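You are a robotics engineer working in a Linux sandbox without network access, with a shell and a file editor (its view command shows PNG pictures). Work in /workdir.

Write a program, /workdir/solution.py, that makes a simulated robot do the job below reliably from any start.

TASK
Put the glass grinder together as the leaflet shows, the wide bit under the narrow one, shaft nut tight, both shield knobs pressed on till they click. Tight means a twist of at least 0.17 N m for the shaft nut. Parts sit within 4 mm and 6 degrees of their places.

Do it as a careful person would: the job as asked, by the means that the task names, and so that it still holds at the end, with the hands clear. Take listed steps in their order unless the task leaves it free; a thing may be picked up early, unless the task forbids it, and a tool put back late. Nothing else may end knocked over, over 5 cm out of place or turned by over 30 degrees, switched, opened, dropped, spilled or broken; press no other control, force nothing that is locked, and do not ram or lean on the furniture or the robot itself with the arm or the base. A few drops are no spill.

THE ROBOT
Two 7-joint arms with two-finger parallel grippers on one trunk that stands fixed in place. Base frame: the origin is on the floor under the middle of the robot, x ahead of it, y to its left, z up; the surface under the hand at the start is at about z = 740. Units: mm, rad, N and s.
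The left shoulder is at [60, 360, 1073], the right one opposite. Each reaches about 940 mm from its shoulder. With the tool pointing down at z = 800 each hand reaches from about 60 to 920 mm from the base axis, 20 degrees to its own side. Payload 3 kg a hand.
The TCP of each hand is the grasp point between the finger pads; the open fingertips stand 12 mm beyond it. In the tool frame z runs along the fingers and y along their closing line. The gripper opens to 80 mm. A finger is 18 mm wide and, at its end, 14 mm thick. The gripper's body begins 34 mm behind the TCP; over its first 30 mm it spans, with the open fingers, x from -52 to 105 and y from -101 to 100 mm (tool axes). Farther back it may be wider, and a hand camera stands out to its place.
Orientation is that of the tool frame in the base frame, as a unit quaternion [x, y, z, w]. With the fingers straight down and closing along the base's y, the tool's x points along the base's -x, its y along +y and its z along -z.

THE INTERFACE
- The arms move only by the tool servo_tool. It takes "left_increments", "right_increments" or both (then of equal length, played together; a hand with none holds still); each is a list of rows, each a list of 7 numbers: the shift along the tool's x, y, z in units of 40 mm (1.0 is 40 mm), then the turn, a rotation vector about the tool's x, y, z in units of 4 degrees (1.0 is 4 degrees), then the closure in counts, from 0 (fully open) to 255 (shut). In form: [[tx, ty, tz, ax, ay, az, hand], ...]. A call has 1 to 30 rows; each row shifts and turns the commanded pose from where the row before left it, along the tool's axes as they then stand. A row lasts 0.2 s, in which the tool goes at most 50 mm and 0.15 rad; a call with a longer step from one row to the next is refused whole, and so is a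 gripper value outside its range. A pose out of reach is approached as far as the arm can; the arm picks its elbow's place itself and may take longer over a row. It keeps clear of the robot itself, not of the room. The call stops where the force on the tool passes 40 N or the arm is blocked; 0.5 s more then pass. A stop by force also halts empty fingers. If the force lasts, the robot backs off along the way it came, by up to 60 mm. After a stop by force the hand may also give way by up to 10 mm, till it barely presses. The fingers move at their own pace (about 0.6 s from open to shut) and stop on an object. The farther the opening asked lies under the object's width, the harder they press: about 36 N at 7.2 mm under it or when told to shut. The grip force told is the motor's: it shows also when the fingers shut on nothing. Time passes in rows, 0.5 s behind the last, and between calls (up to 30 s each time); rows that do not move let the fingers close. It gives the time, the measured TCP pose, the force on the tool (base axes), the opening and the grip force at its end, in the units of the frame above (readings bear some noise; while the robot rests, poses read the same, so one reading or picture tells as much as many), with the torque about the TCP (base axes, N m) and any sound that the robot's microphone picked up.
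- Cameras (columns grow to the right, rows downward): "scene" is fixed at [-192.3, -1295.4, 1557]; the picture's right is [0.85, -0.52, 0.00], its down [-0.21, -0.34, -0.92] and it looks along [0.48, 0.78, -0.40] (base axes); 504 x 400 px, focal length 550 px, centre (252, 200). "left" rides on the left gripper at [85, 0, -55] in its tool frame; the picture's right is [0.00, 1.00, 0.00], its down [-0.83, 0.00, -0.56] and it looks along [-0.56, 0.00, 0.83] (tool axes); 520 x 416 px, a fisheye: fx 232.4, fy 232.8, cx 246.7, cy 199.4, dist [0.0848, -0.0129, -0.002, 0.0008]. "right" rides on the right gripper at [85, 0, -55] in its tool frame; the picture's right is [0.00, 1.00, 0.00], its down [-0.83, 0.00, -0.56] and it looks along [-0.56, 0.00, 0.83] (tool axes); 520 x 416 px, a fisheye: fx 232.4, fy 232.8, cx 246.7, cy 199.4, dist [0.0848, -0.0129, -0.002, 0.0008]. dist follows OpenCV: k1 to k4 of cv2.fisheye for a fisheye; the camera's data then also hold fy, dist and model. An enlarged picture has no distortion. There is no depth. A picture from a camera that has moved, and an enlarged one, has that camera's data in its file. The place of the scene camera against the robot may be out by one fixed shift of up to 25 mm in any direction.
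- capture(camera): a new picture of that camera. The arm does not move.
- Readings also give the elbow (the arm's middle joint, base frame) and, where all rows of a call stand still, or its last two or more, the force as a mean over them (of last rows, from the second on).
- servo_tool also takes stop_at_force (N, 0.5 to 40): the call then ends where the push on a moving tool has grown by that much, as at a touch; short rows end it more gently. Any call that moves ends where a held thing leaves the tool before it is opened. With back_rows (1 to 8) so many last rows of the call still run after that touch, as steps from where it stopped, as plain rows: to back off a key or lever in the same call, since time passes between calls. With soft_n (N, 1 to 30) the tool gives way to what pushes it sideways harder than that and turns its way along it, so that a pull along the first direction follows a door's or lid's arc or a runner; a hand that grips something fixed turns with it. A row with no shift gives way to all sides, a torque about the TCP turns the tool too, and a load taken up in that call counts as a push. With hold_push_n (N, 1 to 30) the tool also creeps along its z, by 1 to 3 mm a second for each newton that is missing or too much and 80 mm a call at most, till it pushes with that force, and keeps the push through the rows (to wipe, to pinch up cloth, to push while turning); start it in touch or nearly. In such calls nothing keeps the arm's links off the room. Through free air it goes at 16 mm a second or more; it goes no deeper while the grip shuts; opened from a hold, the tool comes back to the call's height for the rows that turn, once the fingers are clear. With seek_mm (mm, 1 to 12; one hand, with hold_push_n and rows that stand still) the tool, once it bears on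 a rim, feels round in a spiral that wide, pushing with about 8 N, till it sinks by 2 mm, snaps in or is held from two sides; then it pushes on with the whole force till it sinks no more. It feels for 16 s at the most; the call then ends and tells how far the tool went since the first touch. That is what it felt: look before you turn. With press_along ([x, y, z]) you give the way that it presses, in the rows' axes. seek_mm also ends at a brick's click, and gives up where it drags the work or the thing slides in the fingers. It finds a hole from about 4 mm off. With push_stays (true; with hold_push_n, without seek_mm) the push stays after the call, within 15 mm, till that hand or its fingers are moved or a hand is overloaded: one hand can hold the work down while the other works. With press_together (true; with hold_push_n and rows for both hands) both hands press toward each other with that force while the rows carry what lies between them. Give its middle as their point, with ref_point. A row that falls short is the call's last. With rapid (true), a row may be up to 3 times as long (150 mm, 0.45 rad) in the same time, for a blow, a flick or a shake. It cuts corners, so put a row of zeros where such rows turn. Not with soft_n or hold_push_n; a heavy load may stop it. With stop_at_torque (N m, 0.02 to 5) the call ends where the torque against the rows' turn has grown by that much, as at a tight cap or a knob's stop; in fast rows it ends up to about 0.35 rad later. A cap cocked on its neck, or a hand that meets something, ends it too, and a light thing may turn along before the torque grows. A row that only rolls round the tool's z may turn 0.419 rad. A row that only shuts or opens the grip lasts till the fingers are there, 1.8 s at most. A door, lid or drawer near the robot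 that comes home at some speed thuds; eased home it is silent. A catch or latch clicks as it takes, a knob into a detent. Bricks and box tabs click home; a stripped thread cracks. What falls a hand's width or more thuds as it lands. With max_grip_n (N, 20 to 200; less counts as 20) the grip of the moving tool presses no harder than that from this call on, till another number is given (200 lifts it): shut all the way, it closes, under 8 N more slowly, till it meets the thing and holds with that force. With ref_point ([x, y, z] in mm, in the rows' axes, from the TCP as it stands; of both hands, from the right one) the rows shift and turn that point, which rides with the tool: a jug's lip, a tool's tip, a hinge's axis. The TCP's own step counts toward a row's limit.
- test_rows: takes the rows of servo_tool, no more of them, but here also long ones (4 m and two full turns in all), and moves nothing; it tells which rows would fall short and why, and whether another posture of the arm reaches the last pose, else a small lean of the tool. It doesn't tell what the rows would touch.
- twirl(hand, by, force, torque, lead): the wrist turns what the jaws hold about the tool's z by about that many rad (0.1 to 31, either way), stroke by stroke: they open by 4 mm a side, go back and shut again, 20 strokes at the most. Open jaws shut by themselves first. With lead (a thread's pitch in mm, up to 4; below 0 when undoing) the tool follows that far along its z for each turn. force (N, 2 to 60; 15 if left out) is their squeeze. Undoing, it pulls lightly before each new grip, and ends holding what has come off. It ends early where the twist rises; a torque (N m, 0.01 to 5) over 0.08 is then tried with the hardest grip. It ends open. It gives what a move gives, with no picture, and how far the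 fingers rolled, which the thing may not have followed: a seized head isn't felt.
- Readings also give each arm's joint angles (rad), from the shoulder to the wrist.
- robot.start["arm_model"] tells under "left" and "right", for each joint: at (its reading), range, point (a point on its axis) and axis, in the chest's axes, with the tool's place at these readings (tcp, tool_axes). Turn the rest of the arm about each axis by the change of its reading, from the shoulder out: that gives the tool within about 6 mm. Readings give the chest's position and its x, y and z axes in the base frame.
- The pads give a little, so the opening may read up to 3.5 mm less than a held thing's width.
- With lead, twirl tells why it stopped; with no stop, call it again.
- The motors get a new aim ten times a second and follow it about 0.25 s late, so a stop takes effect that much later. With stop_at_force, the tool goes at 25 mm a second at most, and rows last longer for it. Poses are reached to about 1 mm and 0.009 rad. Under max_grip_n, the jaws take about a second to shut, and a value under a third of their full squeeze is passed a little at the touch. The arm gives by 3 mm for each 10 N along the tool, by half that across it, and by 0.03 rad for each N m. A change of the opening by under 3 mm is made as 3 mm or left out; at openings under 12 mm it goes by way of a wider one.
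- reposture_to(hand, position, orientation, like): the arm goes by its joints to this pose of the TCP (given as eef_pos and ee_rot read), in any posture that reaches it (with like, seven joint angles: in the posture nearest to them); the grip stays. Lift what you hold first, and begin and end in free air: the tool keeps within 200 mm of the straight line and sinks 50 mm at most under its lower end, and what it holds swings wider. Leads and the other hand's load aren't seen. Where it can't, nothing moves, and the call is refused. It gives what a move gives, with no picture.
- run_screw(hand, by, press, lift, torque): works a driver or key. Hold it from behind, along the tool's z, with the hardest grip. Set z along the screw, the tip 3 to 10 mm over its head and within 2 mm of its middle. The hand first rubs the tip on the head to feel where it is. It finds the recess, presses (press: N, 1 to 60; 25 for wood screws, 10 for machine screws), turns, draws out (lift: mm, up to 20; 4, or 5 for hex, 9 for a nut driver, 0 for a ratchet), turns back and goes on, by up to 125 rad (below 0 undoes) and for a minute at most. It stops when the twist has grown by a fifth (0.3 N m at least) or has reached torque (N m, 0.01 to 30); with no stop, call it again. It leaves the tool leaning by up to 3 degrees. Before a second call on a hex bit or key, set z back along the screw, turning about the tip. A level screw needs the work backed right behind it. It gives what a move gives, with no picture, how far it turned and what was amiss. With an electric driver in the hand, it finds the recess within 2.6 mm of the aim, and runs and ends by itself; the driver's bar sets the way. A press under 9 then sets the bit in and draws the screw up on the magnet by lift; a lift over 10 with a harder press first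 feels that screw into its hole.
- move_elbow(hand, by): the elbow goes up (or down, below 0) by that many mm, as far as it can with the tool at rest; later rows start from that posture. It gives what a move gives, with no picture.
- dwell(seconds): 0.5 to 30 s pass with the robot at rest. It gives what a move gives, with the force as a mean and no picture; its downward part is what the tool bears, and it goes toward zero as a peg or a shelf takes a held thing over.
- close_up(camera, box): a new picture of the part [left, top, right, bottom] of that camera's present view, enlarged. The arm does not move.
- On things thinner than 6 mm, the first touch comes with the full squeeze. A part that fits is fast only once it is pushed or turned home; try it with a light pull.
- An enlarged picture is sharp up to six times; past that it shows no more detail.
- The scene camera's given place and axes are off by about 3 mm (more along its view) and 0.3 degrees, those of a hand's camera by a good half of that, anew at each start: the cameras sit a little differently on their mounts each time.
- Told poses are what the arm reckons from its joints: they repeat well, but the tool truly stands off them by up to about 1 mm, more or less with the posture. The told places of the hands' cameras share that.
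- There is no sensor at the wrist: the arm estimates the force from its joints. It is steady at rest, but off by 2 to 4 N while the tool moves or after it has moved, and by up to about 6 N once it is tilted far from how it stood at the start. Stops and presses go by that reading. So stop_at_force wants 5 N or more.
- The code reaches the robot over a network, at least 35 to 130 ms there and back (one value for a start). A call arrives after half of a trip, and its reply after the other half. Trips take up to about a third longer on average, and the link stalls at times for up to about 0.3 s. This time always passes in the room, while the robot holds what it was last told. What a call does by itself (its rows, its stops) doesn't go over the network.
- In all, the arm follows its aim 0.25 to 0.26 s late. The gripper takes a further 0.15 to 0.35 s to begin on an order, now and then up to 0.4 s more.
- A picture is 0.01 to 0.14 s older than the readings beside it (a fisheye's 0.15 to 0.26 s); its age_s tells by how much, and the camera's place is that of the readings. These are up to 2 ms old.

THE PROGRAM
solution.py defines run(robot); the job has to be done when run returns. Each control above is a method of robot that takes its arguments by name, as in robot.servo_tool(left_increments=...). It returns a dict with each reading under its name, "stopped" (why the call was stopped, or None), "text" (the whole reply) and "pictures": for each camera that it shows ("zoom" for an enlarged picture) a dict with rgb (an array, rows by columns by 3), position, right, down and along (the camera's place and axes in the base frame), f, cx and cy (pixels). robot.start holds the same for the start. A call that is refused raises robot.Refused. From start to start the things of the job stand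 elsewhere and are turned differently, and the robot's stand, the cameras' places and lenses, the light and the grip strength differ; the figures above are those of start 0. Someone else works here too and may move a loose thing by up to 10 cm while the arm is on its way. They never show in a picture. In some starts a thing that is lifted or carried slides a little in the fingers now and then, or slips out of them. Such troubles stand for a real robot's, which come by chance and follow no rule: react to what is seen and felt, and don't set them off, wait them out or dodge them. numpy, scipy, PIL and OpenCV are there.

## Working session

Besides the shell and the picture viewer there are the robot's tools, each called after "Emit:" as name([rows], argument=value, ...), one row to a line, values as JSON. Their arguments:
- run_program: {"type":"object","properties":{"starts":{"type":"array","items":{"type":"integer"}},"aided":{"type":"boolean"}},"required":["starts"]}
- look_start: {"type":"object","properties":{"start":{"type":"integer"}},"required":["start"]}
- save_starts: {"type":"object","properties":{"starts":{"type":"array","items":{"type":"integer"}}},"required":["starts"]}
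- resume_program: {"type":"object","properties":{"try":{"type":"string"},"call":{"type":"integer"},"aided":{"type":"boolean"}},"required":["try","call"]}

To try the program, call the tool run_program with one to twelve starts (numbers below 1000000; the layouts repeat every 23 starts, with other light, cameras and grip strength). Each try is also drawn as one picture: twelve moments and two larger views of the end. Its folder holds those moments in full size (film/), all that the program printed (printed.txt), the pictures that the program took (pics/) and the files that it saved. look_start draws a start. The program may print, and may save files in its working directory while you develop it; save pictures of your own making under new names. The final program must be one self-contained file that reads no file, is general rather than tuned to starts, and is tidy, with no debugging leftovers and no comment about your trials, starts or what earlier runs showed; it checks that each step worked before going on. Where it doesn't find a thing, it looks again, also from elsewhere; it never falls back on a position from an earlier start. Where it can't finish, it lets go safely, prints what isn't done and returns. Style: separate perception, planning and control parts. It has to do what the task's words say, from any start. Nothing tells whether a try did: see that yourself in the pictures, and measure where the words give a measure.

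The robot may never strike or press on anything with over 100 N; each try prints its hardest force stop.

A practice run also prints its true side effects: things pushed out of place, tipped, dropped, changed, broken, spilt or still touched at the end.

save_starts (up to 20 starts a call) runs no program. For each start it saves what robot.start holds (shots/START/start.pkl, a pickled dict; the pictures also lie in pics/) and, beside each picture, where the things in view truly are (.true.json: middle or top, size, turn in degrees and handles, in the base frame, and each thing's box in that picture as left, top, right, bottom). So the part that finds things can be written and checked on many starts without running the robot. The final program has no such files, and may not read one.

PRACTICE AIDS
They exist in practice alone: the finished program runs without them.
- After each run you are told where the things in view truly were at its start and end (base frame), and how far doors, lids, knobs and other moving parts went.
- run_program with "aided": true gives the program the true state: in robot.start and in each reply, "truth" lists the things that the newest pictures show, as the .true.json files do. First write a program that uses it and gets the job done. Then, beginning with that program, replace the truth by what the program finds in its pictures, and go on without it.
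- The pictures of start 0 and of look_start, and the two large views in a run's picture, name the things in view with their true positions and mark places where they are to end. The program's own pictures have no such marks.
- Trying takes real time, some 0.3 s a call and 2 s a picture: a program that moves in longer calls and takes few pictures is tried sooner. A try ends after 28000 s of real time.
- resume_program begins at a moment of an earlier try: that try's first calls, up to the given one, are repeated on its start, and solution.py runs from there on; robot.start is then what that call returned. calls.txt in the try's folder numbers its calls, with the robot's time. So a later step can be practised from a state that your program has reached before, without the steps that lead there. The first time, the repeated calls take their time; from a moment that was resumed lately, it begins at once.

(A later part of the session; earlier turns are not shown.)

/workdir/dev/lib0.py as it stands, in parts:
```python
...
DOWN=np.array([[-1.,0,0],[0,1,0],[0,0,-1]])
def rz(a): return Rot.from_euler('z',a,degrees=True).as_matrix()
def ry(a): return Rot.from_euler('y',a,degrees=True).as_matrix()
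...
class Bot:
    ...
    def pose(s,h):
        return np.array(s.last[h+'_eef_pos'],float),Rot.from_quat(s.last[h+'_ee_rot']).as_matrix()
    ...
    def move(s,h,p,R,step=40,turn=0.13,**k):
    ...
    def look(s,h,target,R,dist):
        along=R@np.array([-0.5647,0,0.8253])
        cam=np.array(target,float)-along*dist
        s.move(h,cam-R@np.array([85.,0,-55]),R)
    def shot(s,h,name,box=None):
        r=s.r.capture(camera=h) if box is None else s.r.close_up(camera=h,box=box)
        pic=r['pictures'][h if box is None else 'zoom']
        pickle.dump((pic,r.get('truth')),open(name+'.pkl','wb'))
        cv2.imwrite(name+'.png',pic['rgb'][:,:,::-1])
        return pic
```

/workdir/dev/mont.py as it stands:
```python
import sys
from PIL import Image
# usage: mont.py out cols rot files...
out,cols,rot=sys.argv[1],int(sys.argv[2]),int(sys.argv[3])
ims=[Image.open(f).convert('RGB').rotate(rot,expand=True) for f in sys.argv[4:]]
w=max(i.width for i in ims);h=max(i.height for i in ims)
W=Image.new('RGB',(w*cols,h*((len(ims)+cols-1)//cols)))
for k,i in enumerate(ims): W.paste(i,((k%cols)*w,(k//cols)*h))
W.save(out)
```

View /tmp/l1.png

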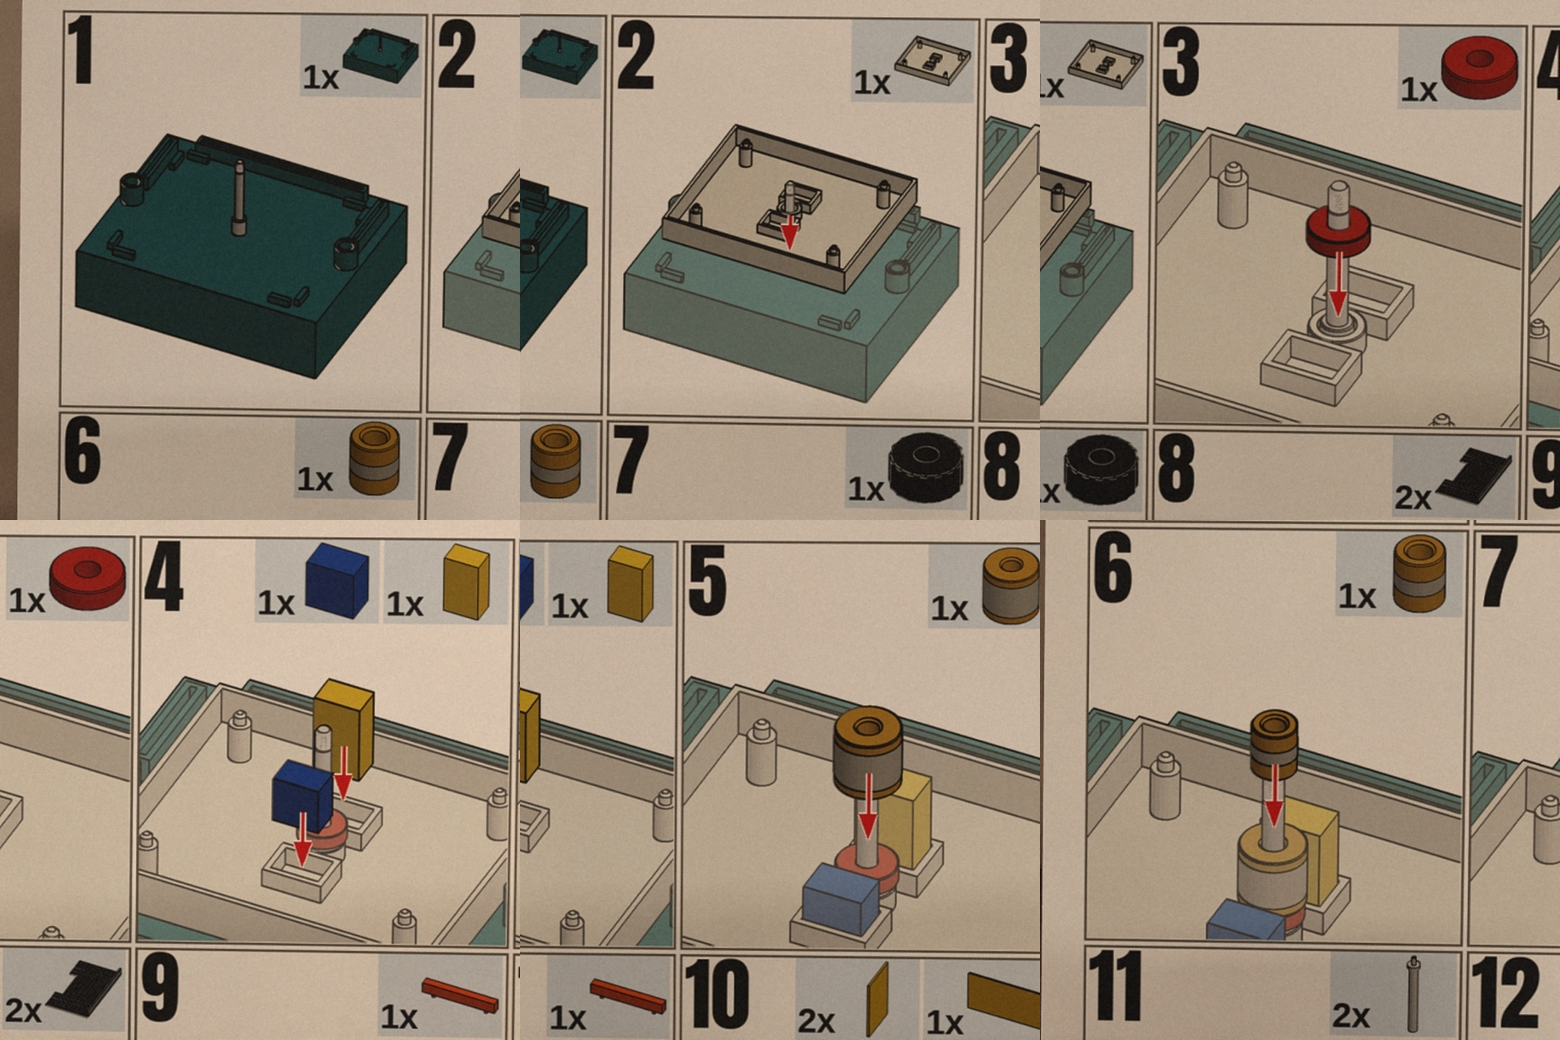

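View /tmp/l2.png

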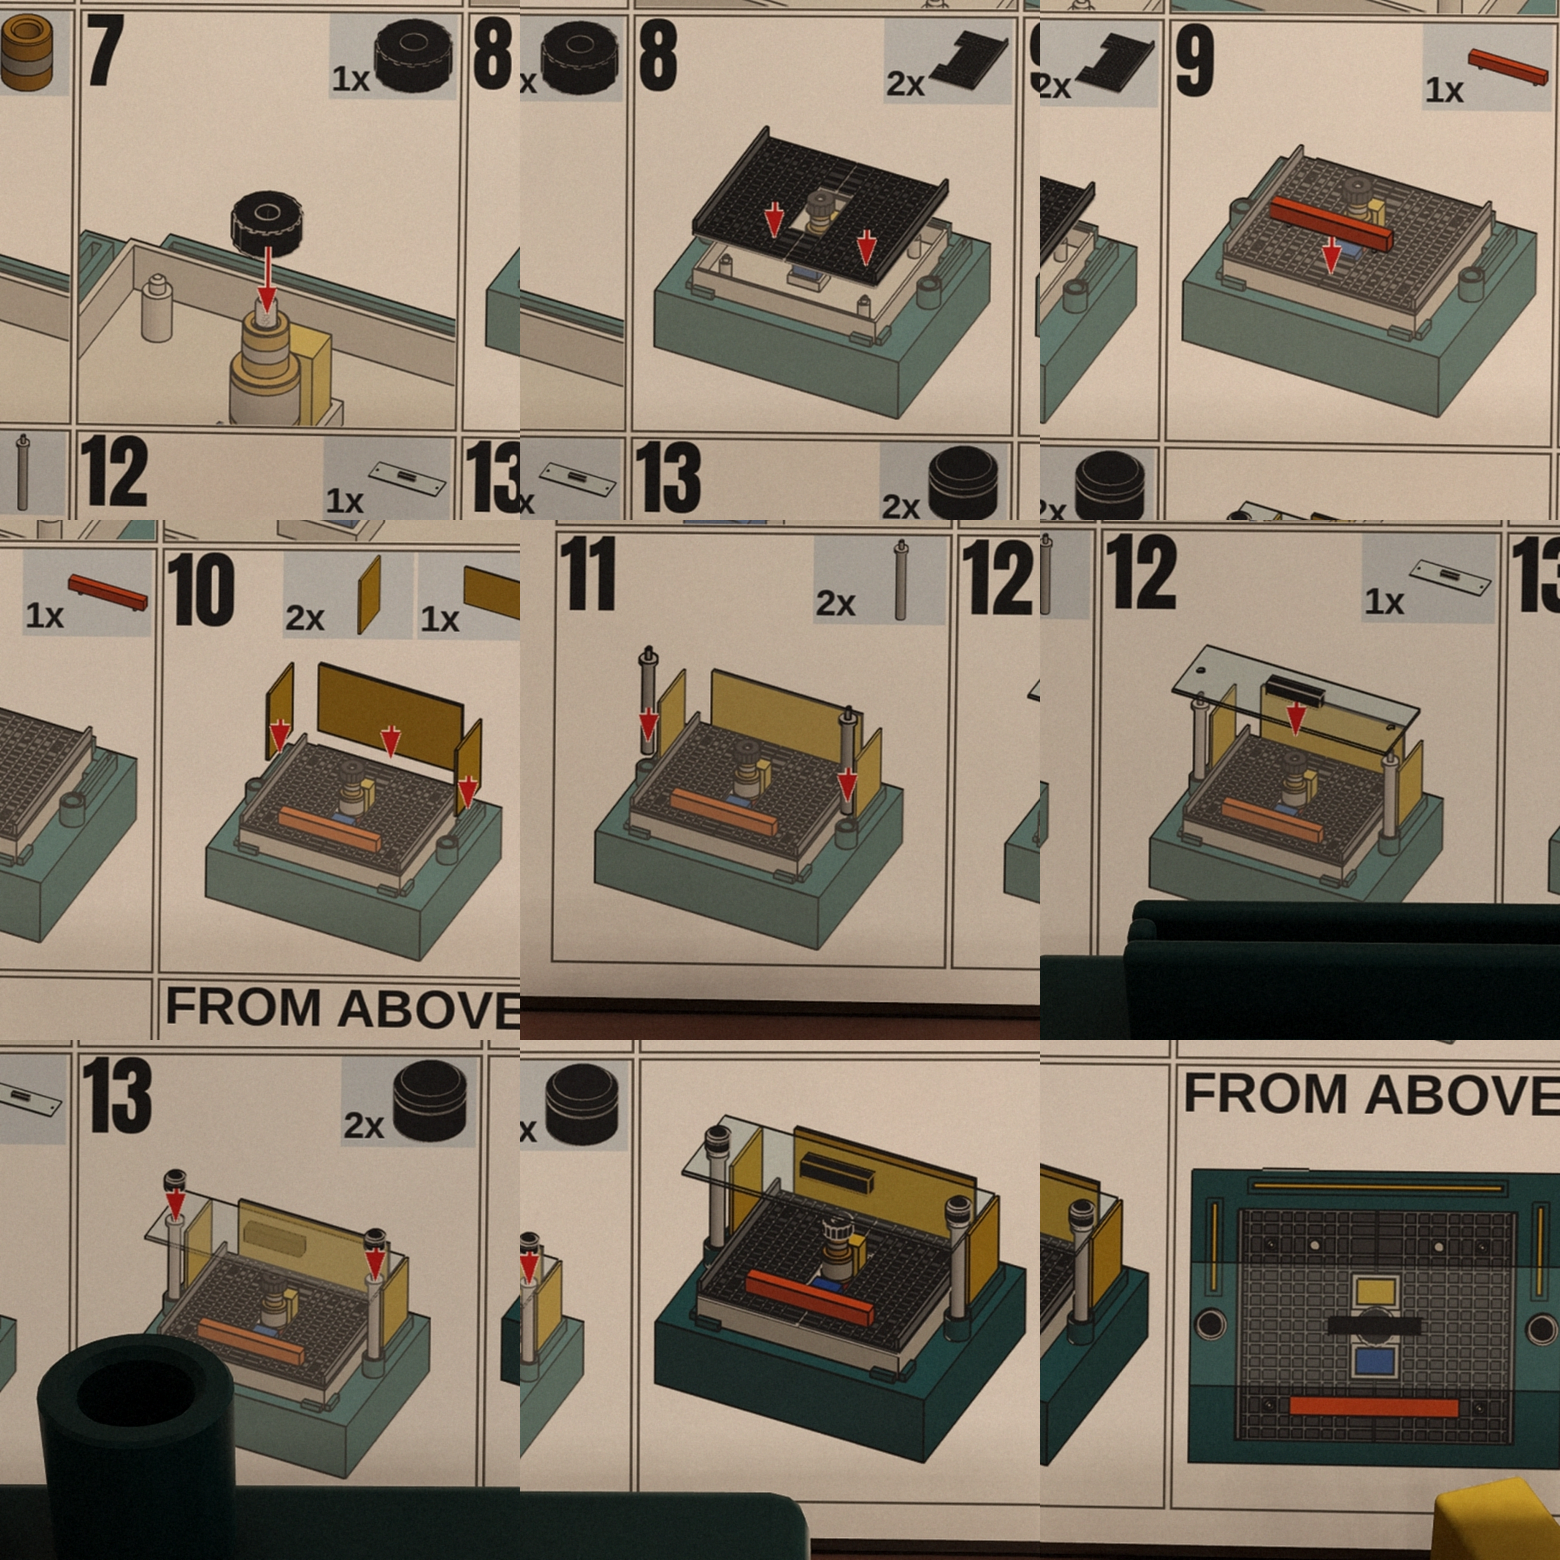

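```bash
cd /workdir/dev && cat >> lib0.py <<'E'
def proj_fish(pic,P):
    P=np.atleast_2d(P).astype(float)-pic['position']
    X=P@pic['right'];Y=P@pic['down'];Z=P@pic['along']
    if pic.get('model')=='fisheye':
        r=np.hypot(X,Y)+1e-9;t=np.arctan2(r,Z);k=pic['dist']
        td=t*(1+k[0]*t**2+k[1]*t**4+k[2]*t**6+k[3]*t**8)
        return np.stack([pic['cx']+pic['f']*td*X/r,pic['cy']+pic['fy']*td*Y/r],1)
    return np.stack([pic['cx']+pic['f']*X/Z,pic['cy']+pic['f']*Y/Z],1)
def zoom(b,h,name,P,rad):
    p,R=b.pose(h)
    st=b.r.start['pictures'][h]
    pic=dict(st); pic['position']=p+R@np.array([85.,0,-55]); pic['right']=R[:,1]; pic['down']=R@np.array([-.8253,0,-.5647]); pic['along']=R@np.array([-.5647,0,.8253])
    u,v=proj_fish(pic,P)[0]
    d=np.linalg.norm(np.array(P)-pic['position'])
    w=max(43,232*np.arctan(rad/d))
    box=[int(max(0,u-w)),int(max(0,v-w)),int(min(520,u+w)),int(min(416,v+w))]
    return b.shot(h,name,box)
def view(b,h,name,P,rad,dist,az,pitch):
    # az: heading of the camera's look, pitch: tool tilt forward (deg); camera looks 34+pitch from the vertical
    R=rz(az)@ry(-pitch)@DOWN
    b.look(h,P,R,dist)
    return zoom(b,h,name,P,rad)
E
cat > e1.py <<'E'
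def run(robot):
    b=Bot(robot)
    b.move('right',(450,-400,1080),DOWN)
    H=np.array([665,190,810.])
    for k,(az,pitch) in enumerate([(0,-34),(0,0),(-60,0),(-90,-10),(60,0),(90,-10)]):
        view(b,'left','H%d'%k,H,150,330,az,pitch)
        for j,(dx,dy) in enumerate([(-65,-50),(-65,50),(65,-50),(65,50),(0,0)]):
            if k in (0,1,2,4): zoom(b,'left','H%d_%d'%(k,j),H+(dx,dy,20*(j==4)),70)
    T=np.array([564,450,755.])
    for k,(az,pitch) in enumerate([(41,-34),(41,0),(-49,0),(0,10)]):
        view(b,'left','T%d'%k,T,115,240,az,pitch)
        zoom(b,'left','T%d_0'%k,T,45)
        zoom(b,'left','T%d_1'%k,T+rz(41)@np.array([70,55,0]),45)
    G=np.array([765,392,748.])
    for k,(az,pitch) in enumerate([(8,-30),(8,0),(-60,0),(70,0)]):
        view(b,'left','G%d'%k,G,90,220,az,pitch)
        zoom(b,'left','G%d_0'%k,G+rz(8)@np.array([0,40,0]),50)
    S=np.array([563,656,750.])
    for k,(az,pitch) in enumerate([(3,-34),(3,0),(90,0),(60,15)]):
        view(b,'left','S%d'%k,S,130,260,az,pitch)
        zoom(b,'left','S%d_0'%k,S,50)
        zoom(b,'left','S%d_1'%k,S+rz(3)@np.array([105,0,-8]),45)
E
cat lib0.py e1.py > ../solution.py
```

```text
(no output)
```

Emit:
run_program(starts=[0], aided=true)

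```text
start 0: the program ran to its end; ended at 54 s after 77 calls; force stops 0; side effects: none; picture: runs/005_start0/film.png
truly, at the start (base frame, mm): grinder housing middle [665.0, 190.0, 815.0], turned -1.0 degrees; water tray middle [564.0, 450.0, 755.0], turned 41.0 degrees; work grid middle [765.0, 392.0, 748.0], turned 8.0 degrees; work grid middle [780.0, 605.0, 748.0], turned -29.0 degrees; shaft seal middle [400.0, 170.0, 744.0], turned -33.0 degrees; wide grinding bit middle [585.0, -269.0, 752.0], turned 155.0 degrees; narrow grinding bit middle [544.0, -246.0, 750.0], turned 91.0 degrees; wick sponge middle [805.0, -13.0, 761.0], turned -162.0 degrees; filler block middle [744.0, -119.0, 752.0], turned 79.0 degrees; straight fence middle [700.0, 13.0, 759.0], turned -161.0 degrees; wide splash guard middle [856.0, -191.0, 794.0], turned 3.0 degrees; narrow splash guard middle [850.0, -101.0, 794.0], turned 3.0 degrees; shield post middle [673.0, -129.0, 818.0], turned -91.0 degrees; narrow splash guard middle [853.0, -146.0, 794.0], turned 3.0 degrees; shield post middle [672.0, -184.0, 818.0], turned -91.0 degrees; eye shield middle [563.0, 656.0, 750.0], turned -177.0 degrees
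truly, at the end (base frame, mm): grinder housing middle [665.0, 190.0, 815.0], turned -1.0 degrees; water tray middle [564.0, 450.0, 755.0], turned 41.0 degrees; work grid middle [765.0, 392.0, 748.0], turned 8.0 degrees; work grid middle [780.0, 605.0, 748.0], turned -29.0 degrees; shaft seal middle [400.0, 170.0, 744.0], turned -33.0 degrees; wide grinding bit middle [585.0, -269.0, 752.0], turned 155.0 degrees; narrow grinding bit middle [544.0, -246.0, 750.0], turned 91.0 degrees; wick sponge middle [805.0, -13.0, 761.0], turned -162.0 degrees; filler block middle [744.0, -119.0, 752.0], turned 79.0 degrees; straight fence middle [700.0, 13.0, 759.0], turned -161.0 degrees; wide splash guard middle [856.0, -191.0, 794.0], turned 3.0 degrees; narrow splash guard middle [850.0, -101.0, 794.0], turned 3.0 degrees; shield post middle [673.0, -129.0, 818.0], turned -91.0 degrees; narrow splash guard middle [853.0, -146.0, 794.0], turned 3.0 degrees; shield post middle [672.0, -184.0, 818.0], turned -91.0 degrees; eye shield middle [563.0, 656.0, 750.0], turned -177.0 degrees
right err [-0.4 -0.3  0.3] 0.28 q [0.023, -0.492, -0.119, 2.538, -0.059, 1.093, -0.056] F [-0.8, 0.3, 0.8]
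left err [-6.3  3.1  2.2] 1.48 q [0.175, 1.004, 0.113, 0.538, 0.054, 2.157, 0.279] F [-1.2, 0.1, 0.5]
left err [ 0.3  0.1 -0.4] 0.11 q [0.194, 0.0, 0.131, 2.187, 0.0, 0.955, 0.325] F [0.1, 1.4, -0.1]
left err [0.4 0.1 0.7] 0.43 q [0.084, 0.084, 0.065, 2.08, -0.005, 0.979, -0.904] F [-2.7, 0.0, 1.0]
left err [ 0.3  0.2 -0. ] 0.33 q [0.126, 0.25, 0.106, 1.813, -0.22, 1.131, -1.237] F [-1.1, 0.5, 1.4]
left err [-0.2  0.1  0.6] 0.36 q [0.447, 0.227, -0.012, 1.887, 0.007, 1.028, 1.484] F [-0.9, 0.9, 1.4]
left err [ 0.4 -0.1 -0. ] 0.35 q [0.386, 0.297, -0.063, 1.77, 0.211, 1.025, 1.792] F [-0.2, 0.2, 1.6]
left err [ 0.7  0.4 -0.7] 0.36 q [-0.162, 0.531, -0.15, 1.745, 0.297, 1.442, 0.269] F [0.2, 0.8, 1.3]
left err [ 0.   0.3 -0.2] 0.42 q [0.051, 0.07, -0.168, 2.498, 0.01, 0.579, 0.592] F [-2.1, 1.1, 0.6]
left err [ 0.1 -0.5  0.3] 0.22 q [-0.127, 0.113, -0.134, 2.436, 0.03, 0.593, -1.145] F [-0.2, 0.3, 0.7]
left err [ 0.1 -0.5  0.4] 0.38 q [-0.073, -0.009, -0.124, 2.712, 0.136, 0.267, -0.318] F [-1.2, 1.1, 1.5]
left err [-29.4   3.9   0.5] 3.78 q [-0.049, 1.239, -0.058, 0.534, 0.08, 1.827, 0.047] F [-1.6, -0.8, 1.3]
left err [-0.   0.5 -0.7] 0.34 q [0.098, 0.6, -0.155, 1.744, 0.12, 0.808, 0.019] F [-1.4, -0.2, 1.1]
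left err [ 0.3 -0.9  1.1] 0.34 q [-0.145, 0.653, 0.059, 1.642, -0.049, 0.843, -1.115] F [-1.5, 0.8, 0.6]
left err [ 0.1  0.7 -1.5] 0.72 q [0.279, 0.698, -0.326, 1.611, 0.272, 0.881, 1.08] F [-1.4, 1.5, 0.1]
left err [ 1.8  1.1 -0.2] 0.47 q [-0.23, 0.761, -0.284, 1.342, -0.045, 1.6, -0.436] F [-0.2, 0.7, 1.1]
left err [-0.8 -0.5  1.1] 0.48 q [-0.286, 0.19, -0.297, 2.295, 0.079, 0.66, -0.586] F [-1.6, 0.1, 1.7]
left err [ 0.  -0.6 -1.3] 0.26 q [-0.026, 0.276, -0.41, 2.194, 0.168, 0.705, 1.019] F [-1.5, 1.1, -0.7]
left err [0.1 0.8 0.6] 0.15 q [0.072, 0.141, -0.501, 2.536, -0.314, 0.281, 0.92] F [-0.5, 0.3, 0.8]
```

```bash
cd /workdir; R=runs/005_start0; python3 dev/mont.py /tmp/l1.png 3 180 $R/H?.png;  python3 dev/mont.py /tmp/l2.png 3 180 $R/H0_[0-4].png $R/H1_[0-4].png $R/H2_[0-1].png
```

```text
(no output)
```

View /tmp/l1.png

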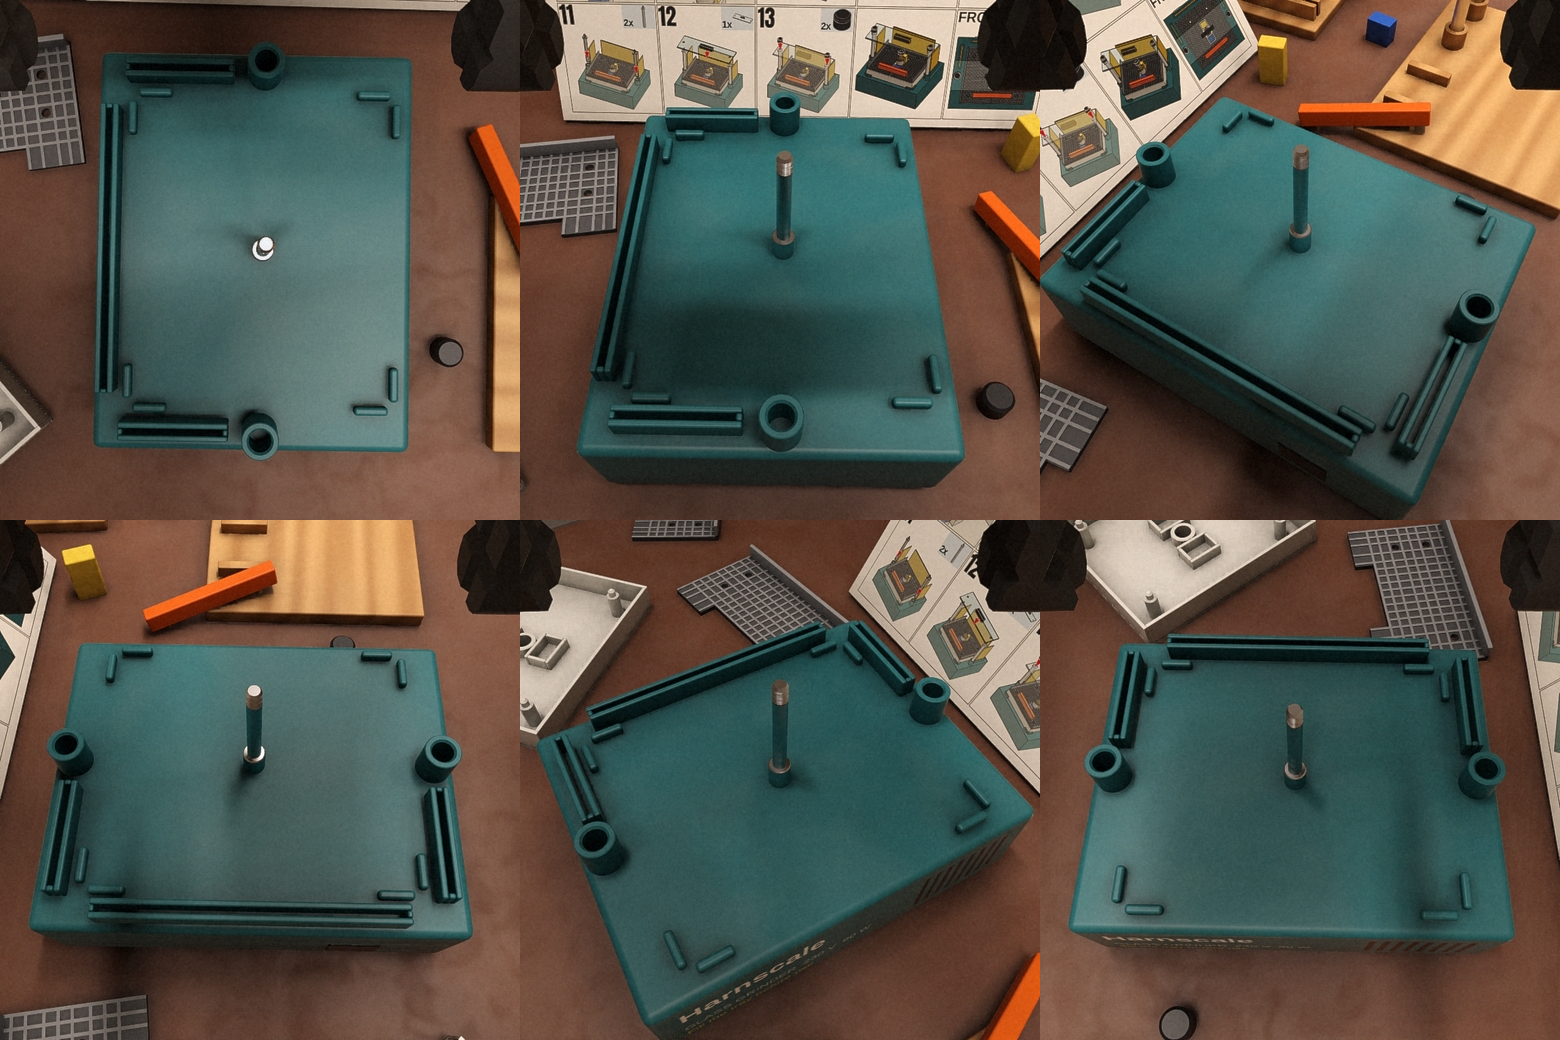

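```bash
cd /workdir; R=runs/005_start0; python3 dev/mont.py /tmp/l1.png 4 180 $R/T0.png $R/T1.png $R/T2_0.png $R/T2_1.png $R/G0.png $R/G1_0.png $R/G2.png $R/G3_0.png $R/S0.png $R/S2.png $R/S3_0.png $R/S1_1.png
```

```text
(no output)
```

View /tmp/l1.png

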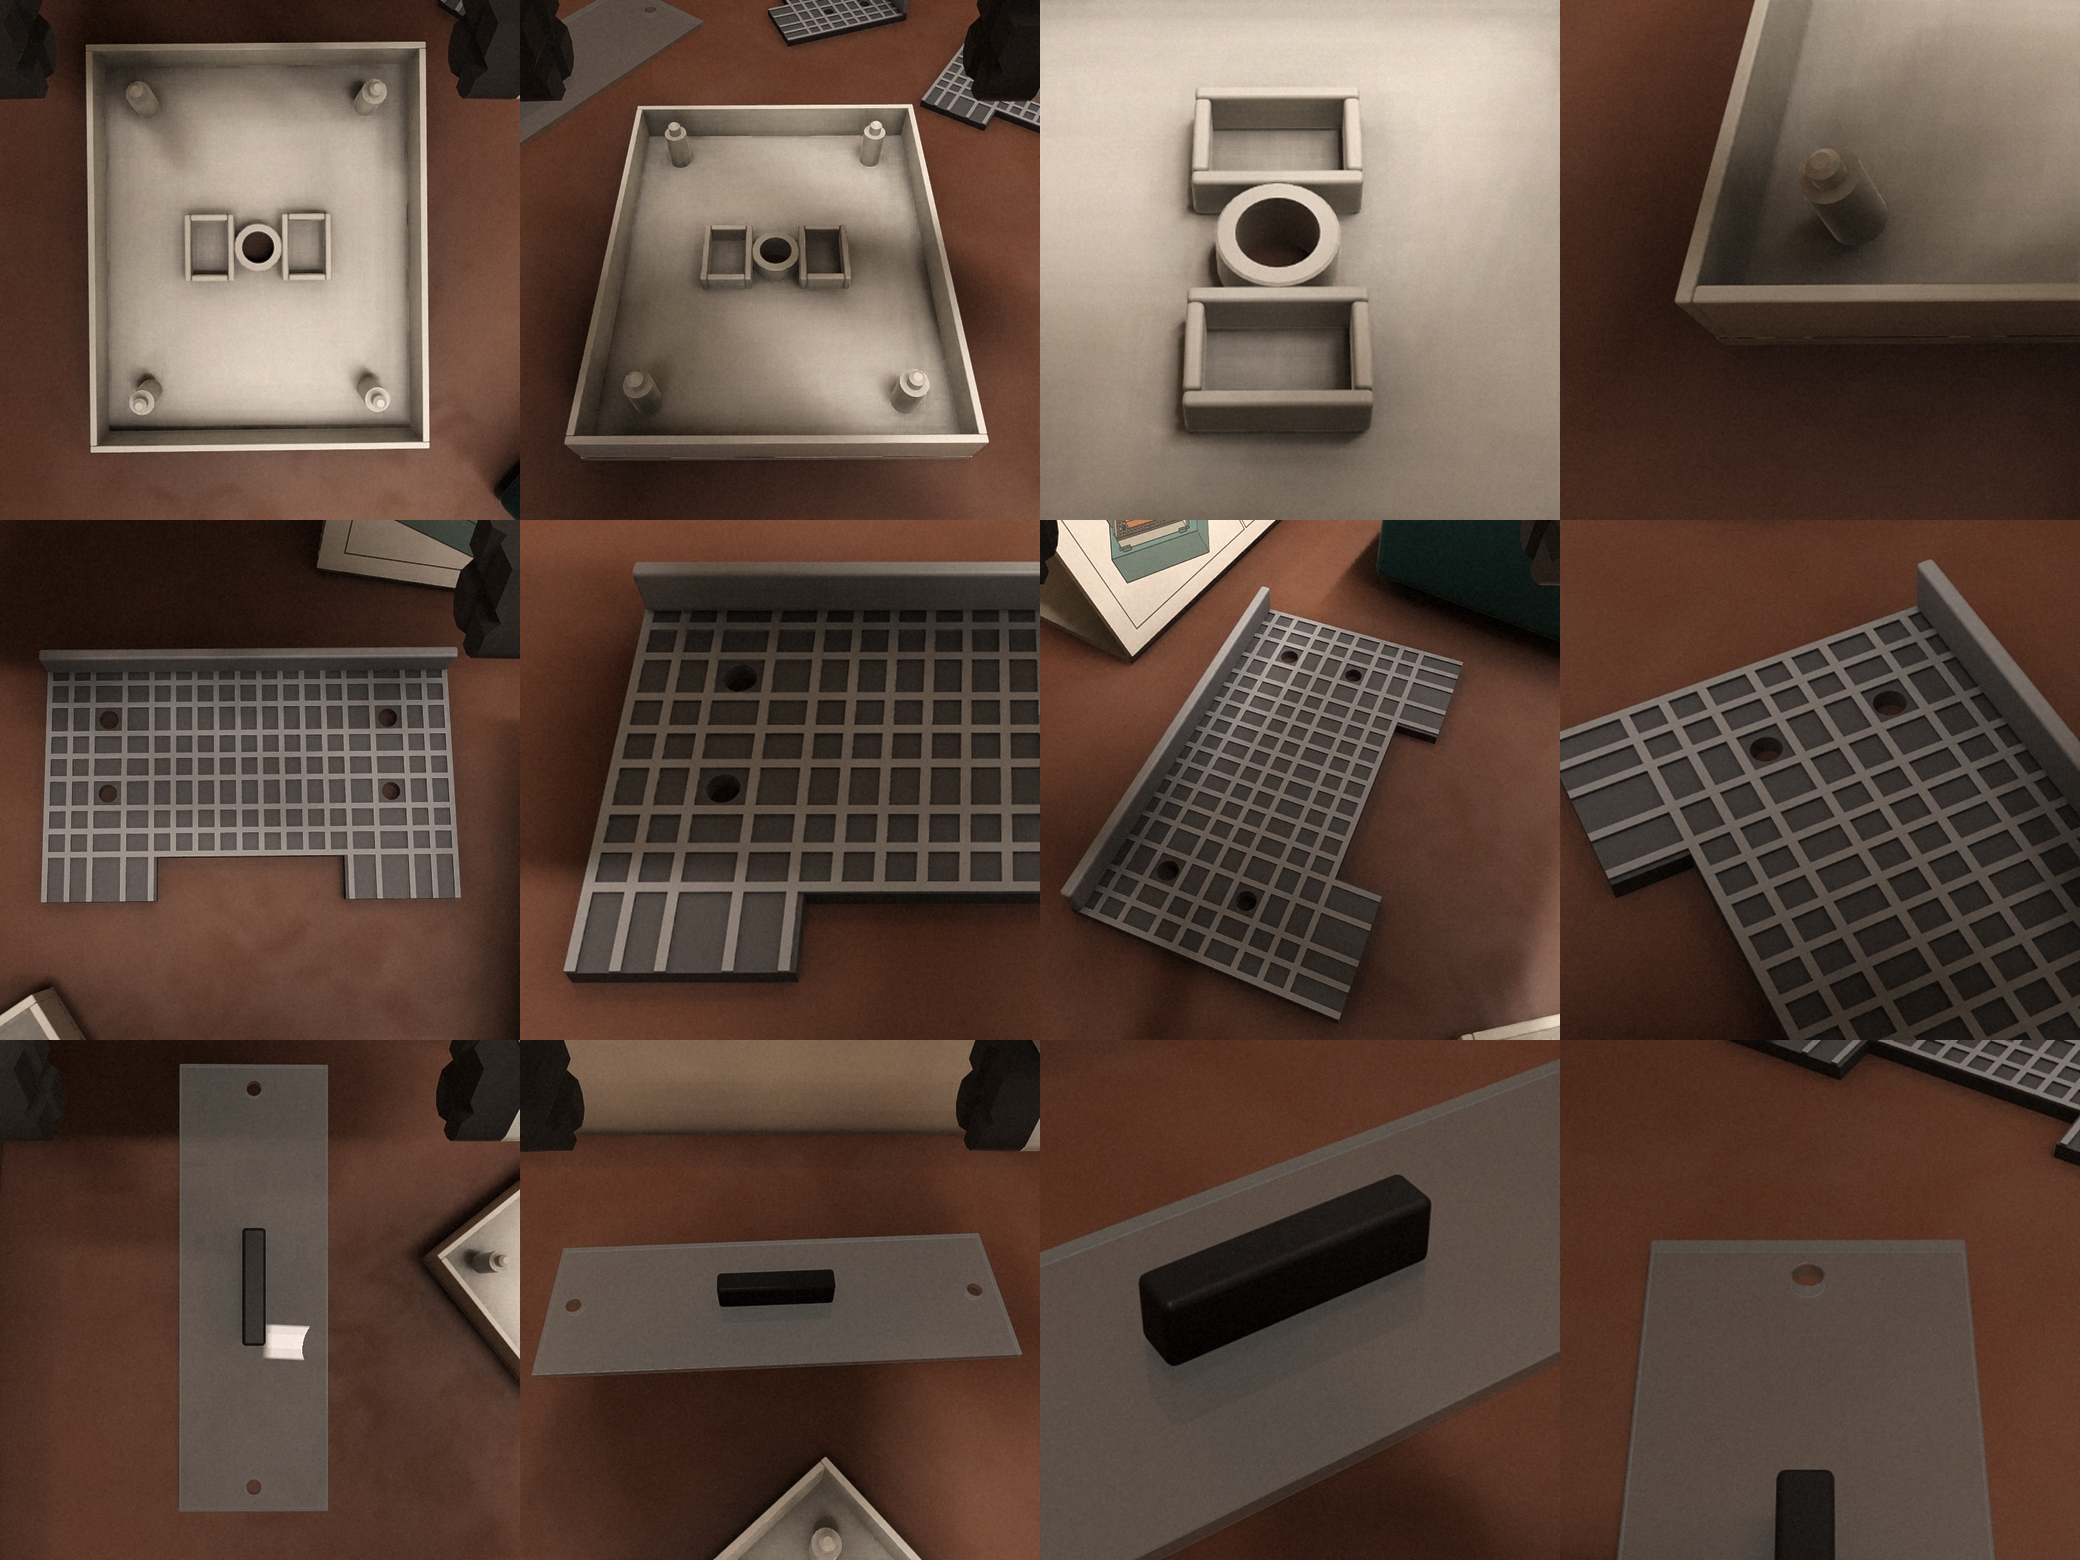

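```bash
cd /workdir/dev && cat > e1.py <<'E'
def run(robot):
    b=Bot(robot)
    b.move('left',(450,400,1080),DOWN)
    for n,P,rad,views in [('wb',(585,-269,752),22,[(0,-25),(30,10),(80,0)]),('nb',(544,-246,750),22,[(0,-25),(30,10)]),
        ('nut',(708,-278,748),25,[(0,-25),(50,10),(-20,10)]),('kn',(815,-290,748),25,[(0,-20),(40,10)]),
        ('fe',(700,13,759),65,[(30,-20),(90,0),(60,0)]),('sp',(805,-13,761),35,[(40,0)]),('fi',(744,-119,752),35,[(70,-10)]),('se',(400,170,744),22,[(60,-30),(60,10)])]:
        for k,(az,pitch) in enumerate(views):
            if n=='se' and k==0: b.move('left',(450,500,1080),DOWN)
            d=230 if n in('wb','nb','se') else 300
            view(b,'right','%s%d'%(n,k),P,rad,d,az,pitch)
    B=np.array([610,-100,770.])
    for k,(az,pitch) in enumerate([(0,-30),(0,5),(70,5)]):
        view(b,'right','B%d'%k,B,170,380,az,pitch)
        zoom(b,'right','B%d_0'%k,(672,-156,870),45)
        zoom(b,'right','B%d_1'%k,(672,-156,770),45)
        zoom(b,'right','B%d_2'%k,(672,-50,770),45)
    K=np.array([853,-146,780.])
    for k,(az,pitch) in enumerate([(0,-10),(50,5),(-40,5)]):
        view(b,'right','K%d'%k,K,110,340,az,pitch)
        zoom(b,'right','K%d_0'%k,K-(30,0,20),70)
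    b.move('right',(500,-150,1050),DOWN)
    b.move('left',(500,250,1050),DOWN)
    # gripper seen by the other hand
    R=rz(-90)@ry(-50)@DOWN
    b.look('left',(500,-150,1100),R,380)
    for k,az in enumerate([0,90]):
        b.move('right',(500,-150,1050),rz(az)@DOWN)
        zoom(b,'left','g%d'%k,(500,-150,1140),180)
        zoom(b,'left','g%d_0'%k,(500,-150,1070),75)
    for c in (128,200,255):
        b.g['right']=c
        b.last=robot.servo_tool(right_increments=[[0,0,0,0,0,0,c]])
        print(c,b.last['right_grip_width'],b.last['right_finger_force'])
        zoom(b,'left','gc%d'%c,(500,-150,1070),75)
        b.shot('right','gown%d'%c)
    print(b.last['text'])
E
cat lib0.py e1.py > ../solution.py
```

```text
(no output)
```

Emit:
run_program(starts=[0], aided=true)

```text
start 0: the program ran to its end; ended at 78 s after 78 calls; force stops 0; side effects: none; picture: runs/006_start0/film.png
truly, at the start (base frame, mm): grinder housing middle [665.0, 190.0, 815.0], turned -1.0 degrees; water tray middle [564.0, 450.0, 755.0], turned 41.0 degrees; work grid middle [765.0, 392.0, 748.0], turned 8.0 degrees; work grid middle [780.0, 605.0, 748.0], turned -29.0 degrees; shaft seal middle [400.0, 170.0, 744.0], turned -33.0 degrees; wide grinding bit middle [585.0, -269.0, 752.0], turned 155.0 degrees; narrow grinding bit middle [544.0, -246.0, 750.0], turned 91.0 degrees; wick sponge middle [805.0, -13.0, 761.0], turned -162.0 degrees; filler block middle [744.0, -119.0, 752.0], turned 79.0 degrees; straight fence middle [700.0, 13.0, 759.0], turned -161.0 degrees; wide splash guard middle [856.0, -191.0, 794.0], turned 3.0 degrees; narrow splash guard middle [850.0, -101.0, 794.0], turned 3.0 degrees; shield post middle [673.0, -129.0, 818.0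], turned -91.0 degrees; narrow splash guard middle [853.0, -146.0, 794.0], turned 3.0 degrees; shield post middle [672.0, -184.0, 818.0], turned -91.0 degrees; eye shield middle [563.0, 656.0, 750.0], turned -177.0 degrees
truly, at the end (base frame, mm): grinder housing middle [665.0, 190.0, 815.0], turned -1.0 degrees; water tray middle [564.0, 450.0, 755.0], turned 41.0 degrees; work grid middle [765.0, 392.0, 748.0], turned 8.0 degrees; work grid middle [780.0, 605.0, 748.0], turned -29.0 degrees; shaft seal middle [400.0, 170.0, 744.0], turned -33.0 degrees; wide grinding bit middle [585.0, -269.0, 752.0], turned 155.0 degrees; narrow grinding bit middle [544.0, -246.0, 750.0], turned 91.0 degrees; wick sponge middle [805.0, -13.0, 761.0], turned -162.0 degrees; filler block middle [744.0, -119.0, 752.0], turned 79.0 degrees; straight fence middle [700.0, 13.0, 759.0], turned -161.0 degrees; wide splash guard middle [856.0, -191.0, 794.0], turned 3.0 degrees; narrow splash guard middle [850.0, -101.0, 794.0], turned 3.0 degrees; shield post middle [673.0, -129.0, 818.0], turned -91.0 degrees; narrow splash guard middle [853.0, -146.0, 794.0], turned 3.0 degrees; shield post middle [672.0, -184.0, 818.0], turned -91.0 degrees; eye shield middle [563.0, 656.0, 750.0], turned -177.0 degrees
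4, 1.129, -0.216] F [-1.0, 0.3, 0.5]
right err [ 0.1 -0.9 -0.3] 0.42 q [0.127, 0.641, 0.246, 1.438, -0.297, 1.203, -0.768] F [-0.5, 0.7, -1.6]
left err [-0.2  0.3  0.2] 0.2 q [-0.105, -0.424, -0.225, 2.473, -0.101, 1.084, -0.265] F [-1.0, -0.4, 0.8]
right err [ 0.4  0.6 -0.7] 0.32 q [0.813, 0.969, 0.337, 1.059, -0.262, 1.684, 0.079] F [0.7, 1.2, -1.7]
right err [ 0.5 -0.4 -0.3] 0.55 q [0.565, 0.342, 0.396, 2.299, -0.297, 0.363, 0.159] F [-0.5, 0.0, -1.5]
right err [-0.7  1.7  1.3] 0.51 q [0.229, 0.616, 0.209, 1.189, 0.084, 1.826, 0.431] F [-1.0, 0.1, -2.0]
right err [ 0.5 -0.4 -0.5] 0.44 q [0.297, -0.187, 0.29, 2.447, 0.01, 0.798, 0.571] F [-1.3, 1.4, -1.1]
right err [-0.8  0.3 -0. ] 0.49 q [0.241, -0.061, -0.03, 2.304, 0.101, 0.859, -1.07] F [0.0, -0.3, 0.9]
right err [-4.5  0.2  0.5] 1.71 q [0.302, 1.038, -0.08, 0.546, 0.11, 1.717, 0.236] F [-1.0, 0.9, -1.2]
right err [-0.5 -0.8  0.3] 0.26 q [0.098, 0.569, 0.066, 1.47, 0.023, 1.042, -0.733] F [-2.1, -1.1, -0.9]
right err [ 0.6 -0.8 -0. ] 0.57 q [0.538, 0.74, -0.183, 1.187, 0.051, 1.19, 1.091] F [0.3, 0.1, 0.1]
right err [ 0.3 -0.8 -1.3] 0.58 q [0.545, -0.157, -0.098, 2.313, -0.021, 0.979, 0.454] F [-0.9, 0.6, -2.2]
left err [ 1.9 -0.3 -0.4] 0.5 q [0.115, -0.248, 0.124, 2.4, 0.035, 0.995, 0.222] F [-0.5, 0.5, -0.2]
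left err [-1.1  0.7  1.3] 0.46 q [0.667, -0.356, -0.386, 2.337, 0.846, 1.026, -1.712] F [-1.7, 4.1, 0.5]
right err [-0.1 -0.4  0.2] 0.26 q [0.545, -0.154, -0.098, 2.302, -0.016, 0.997, 0.454] F [-2.1, -1.2, -0.5]
right err [ 0.1 -0.2  0. ] 0.36 q [0.628, -0.155, -0.178, 2.302, -0.031, 0.997, -1.107] F [-0.5, -0.5, -0.6]
128 40.0 0.1
200 17.0 0.0
255 0.0 28.3
clock: 77.6
left_eef_pos: [498.8, 132.1, 1167.9]
left_ee_rot: [0.641, 0.64, -0.299, 0.301]
left_ft_force: [-1.5, 4.2, 0.4]
left_mean force: [-1.6, 4.2, 0.4]
left_moment: [-0.46, 0.37, -0.1]
left_grip_width: 80.1
left_finger_force: 0.1
left_joint angles: [0.665, -0.356, -0.386, 2.339, 0.848, 1.026, -1.707]
left_elbow: [49.0, 408.0, 1395.8]
right_eef_pos: [500.1, -150.4, 1050.1]
right_ee_rot: [0.708, -0.706, -0.001, 0.001]
right_ft_force: [-0.4, -0.3, -0.5]
right_mean force: [-0.59, -0.31, -0.51]
right_moment: [-0.1, 0.0, 0.0]
right_grip_width: 0.0
right_finger_force: 28.3
right_joint angles: [0.628, -0.155, -0.178, 2.302, -0.031, 0.997, -1.103]
right_elbow: [94.0, -353.1, 1397.8]
right joints allow a turn about the tool's z of: [3.142, -2.618]
chest position: [0.0, 0.1, 1073.0]
chest axes: [[1.0, 0.0, 0.0], [0.0, 1.0, 0.0], [0.0, 0.0, 1.0]]
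```

```bash
cd /workdir; R=runs/006_start0; python3 dev/mont.py /tmp/l1.png 4 180 $R/wb[01].png $R/nb1.png $R/nut[01].png $R/kn1.png $R/fe[01].png $R/sp0.png $R/fi0.png $R/se[01].png;  python3 dev/mont.py /tmp/l2.png 4 180 $R/B[012].png $R/B1_[012].png $R/K[012].png $R/K1_0.png $R/B2_0.png $R/B2_2.png; python3 dev/mont.py /tmp/l3.png 4 180 $R/g[01].png $R/g[01]_0.png $R/gc*.png $R/gown200.png
```

```text
(no output)
```

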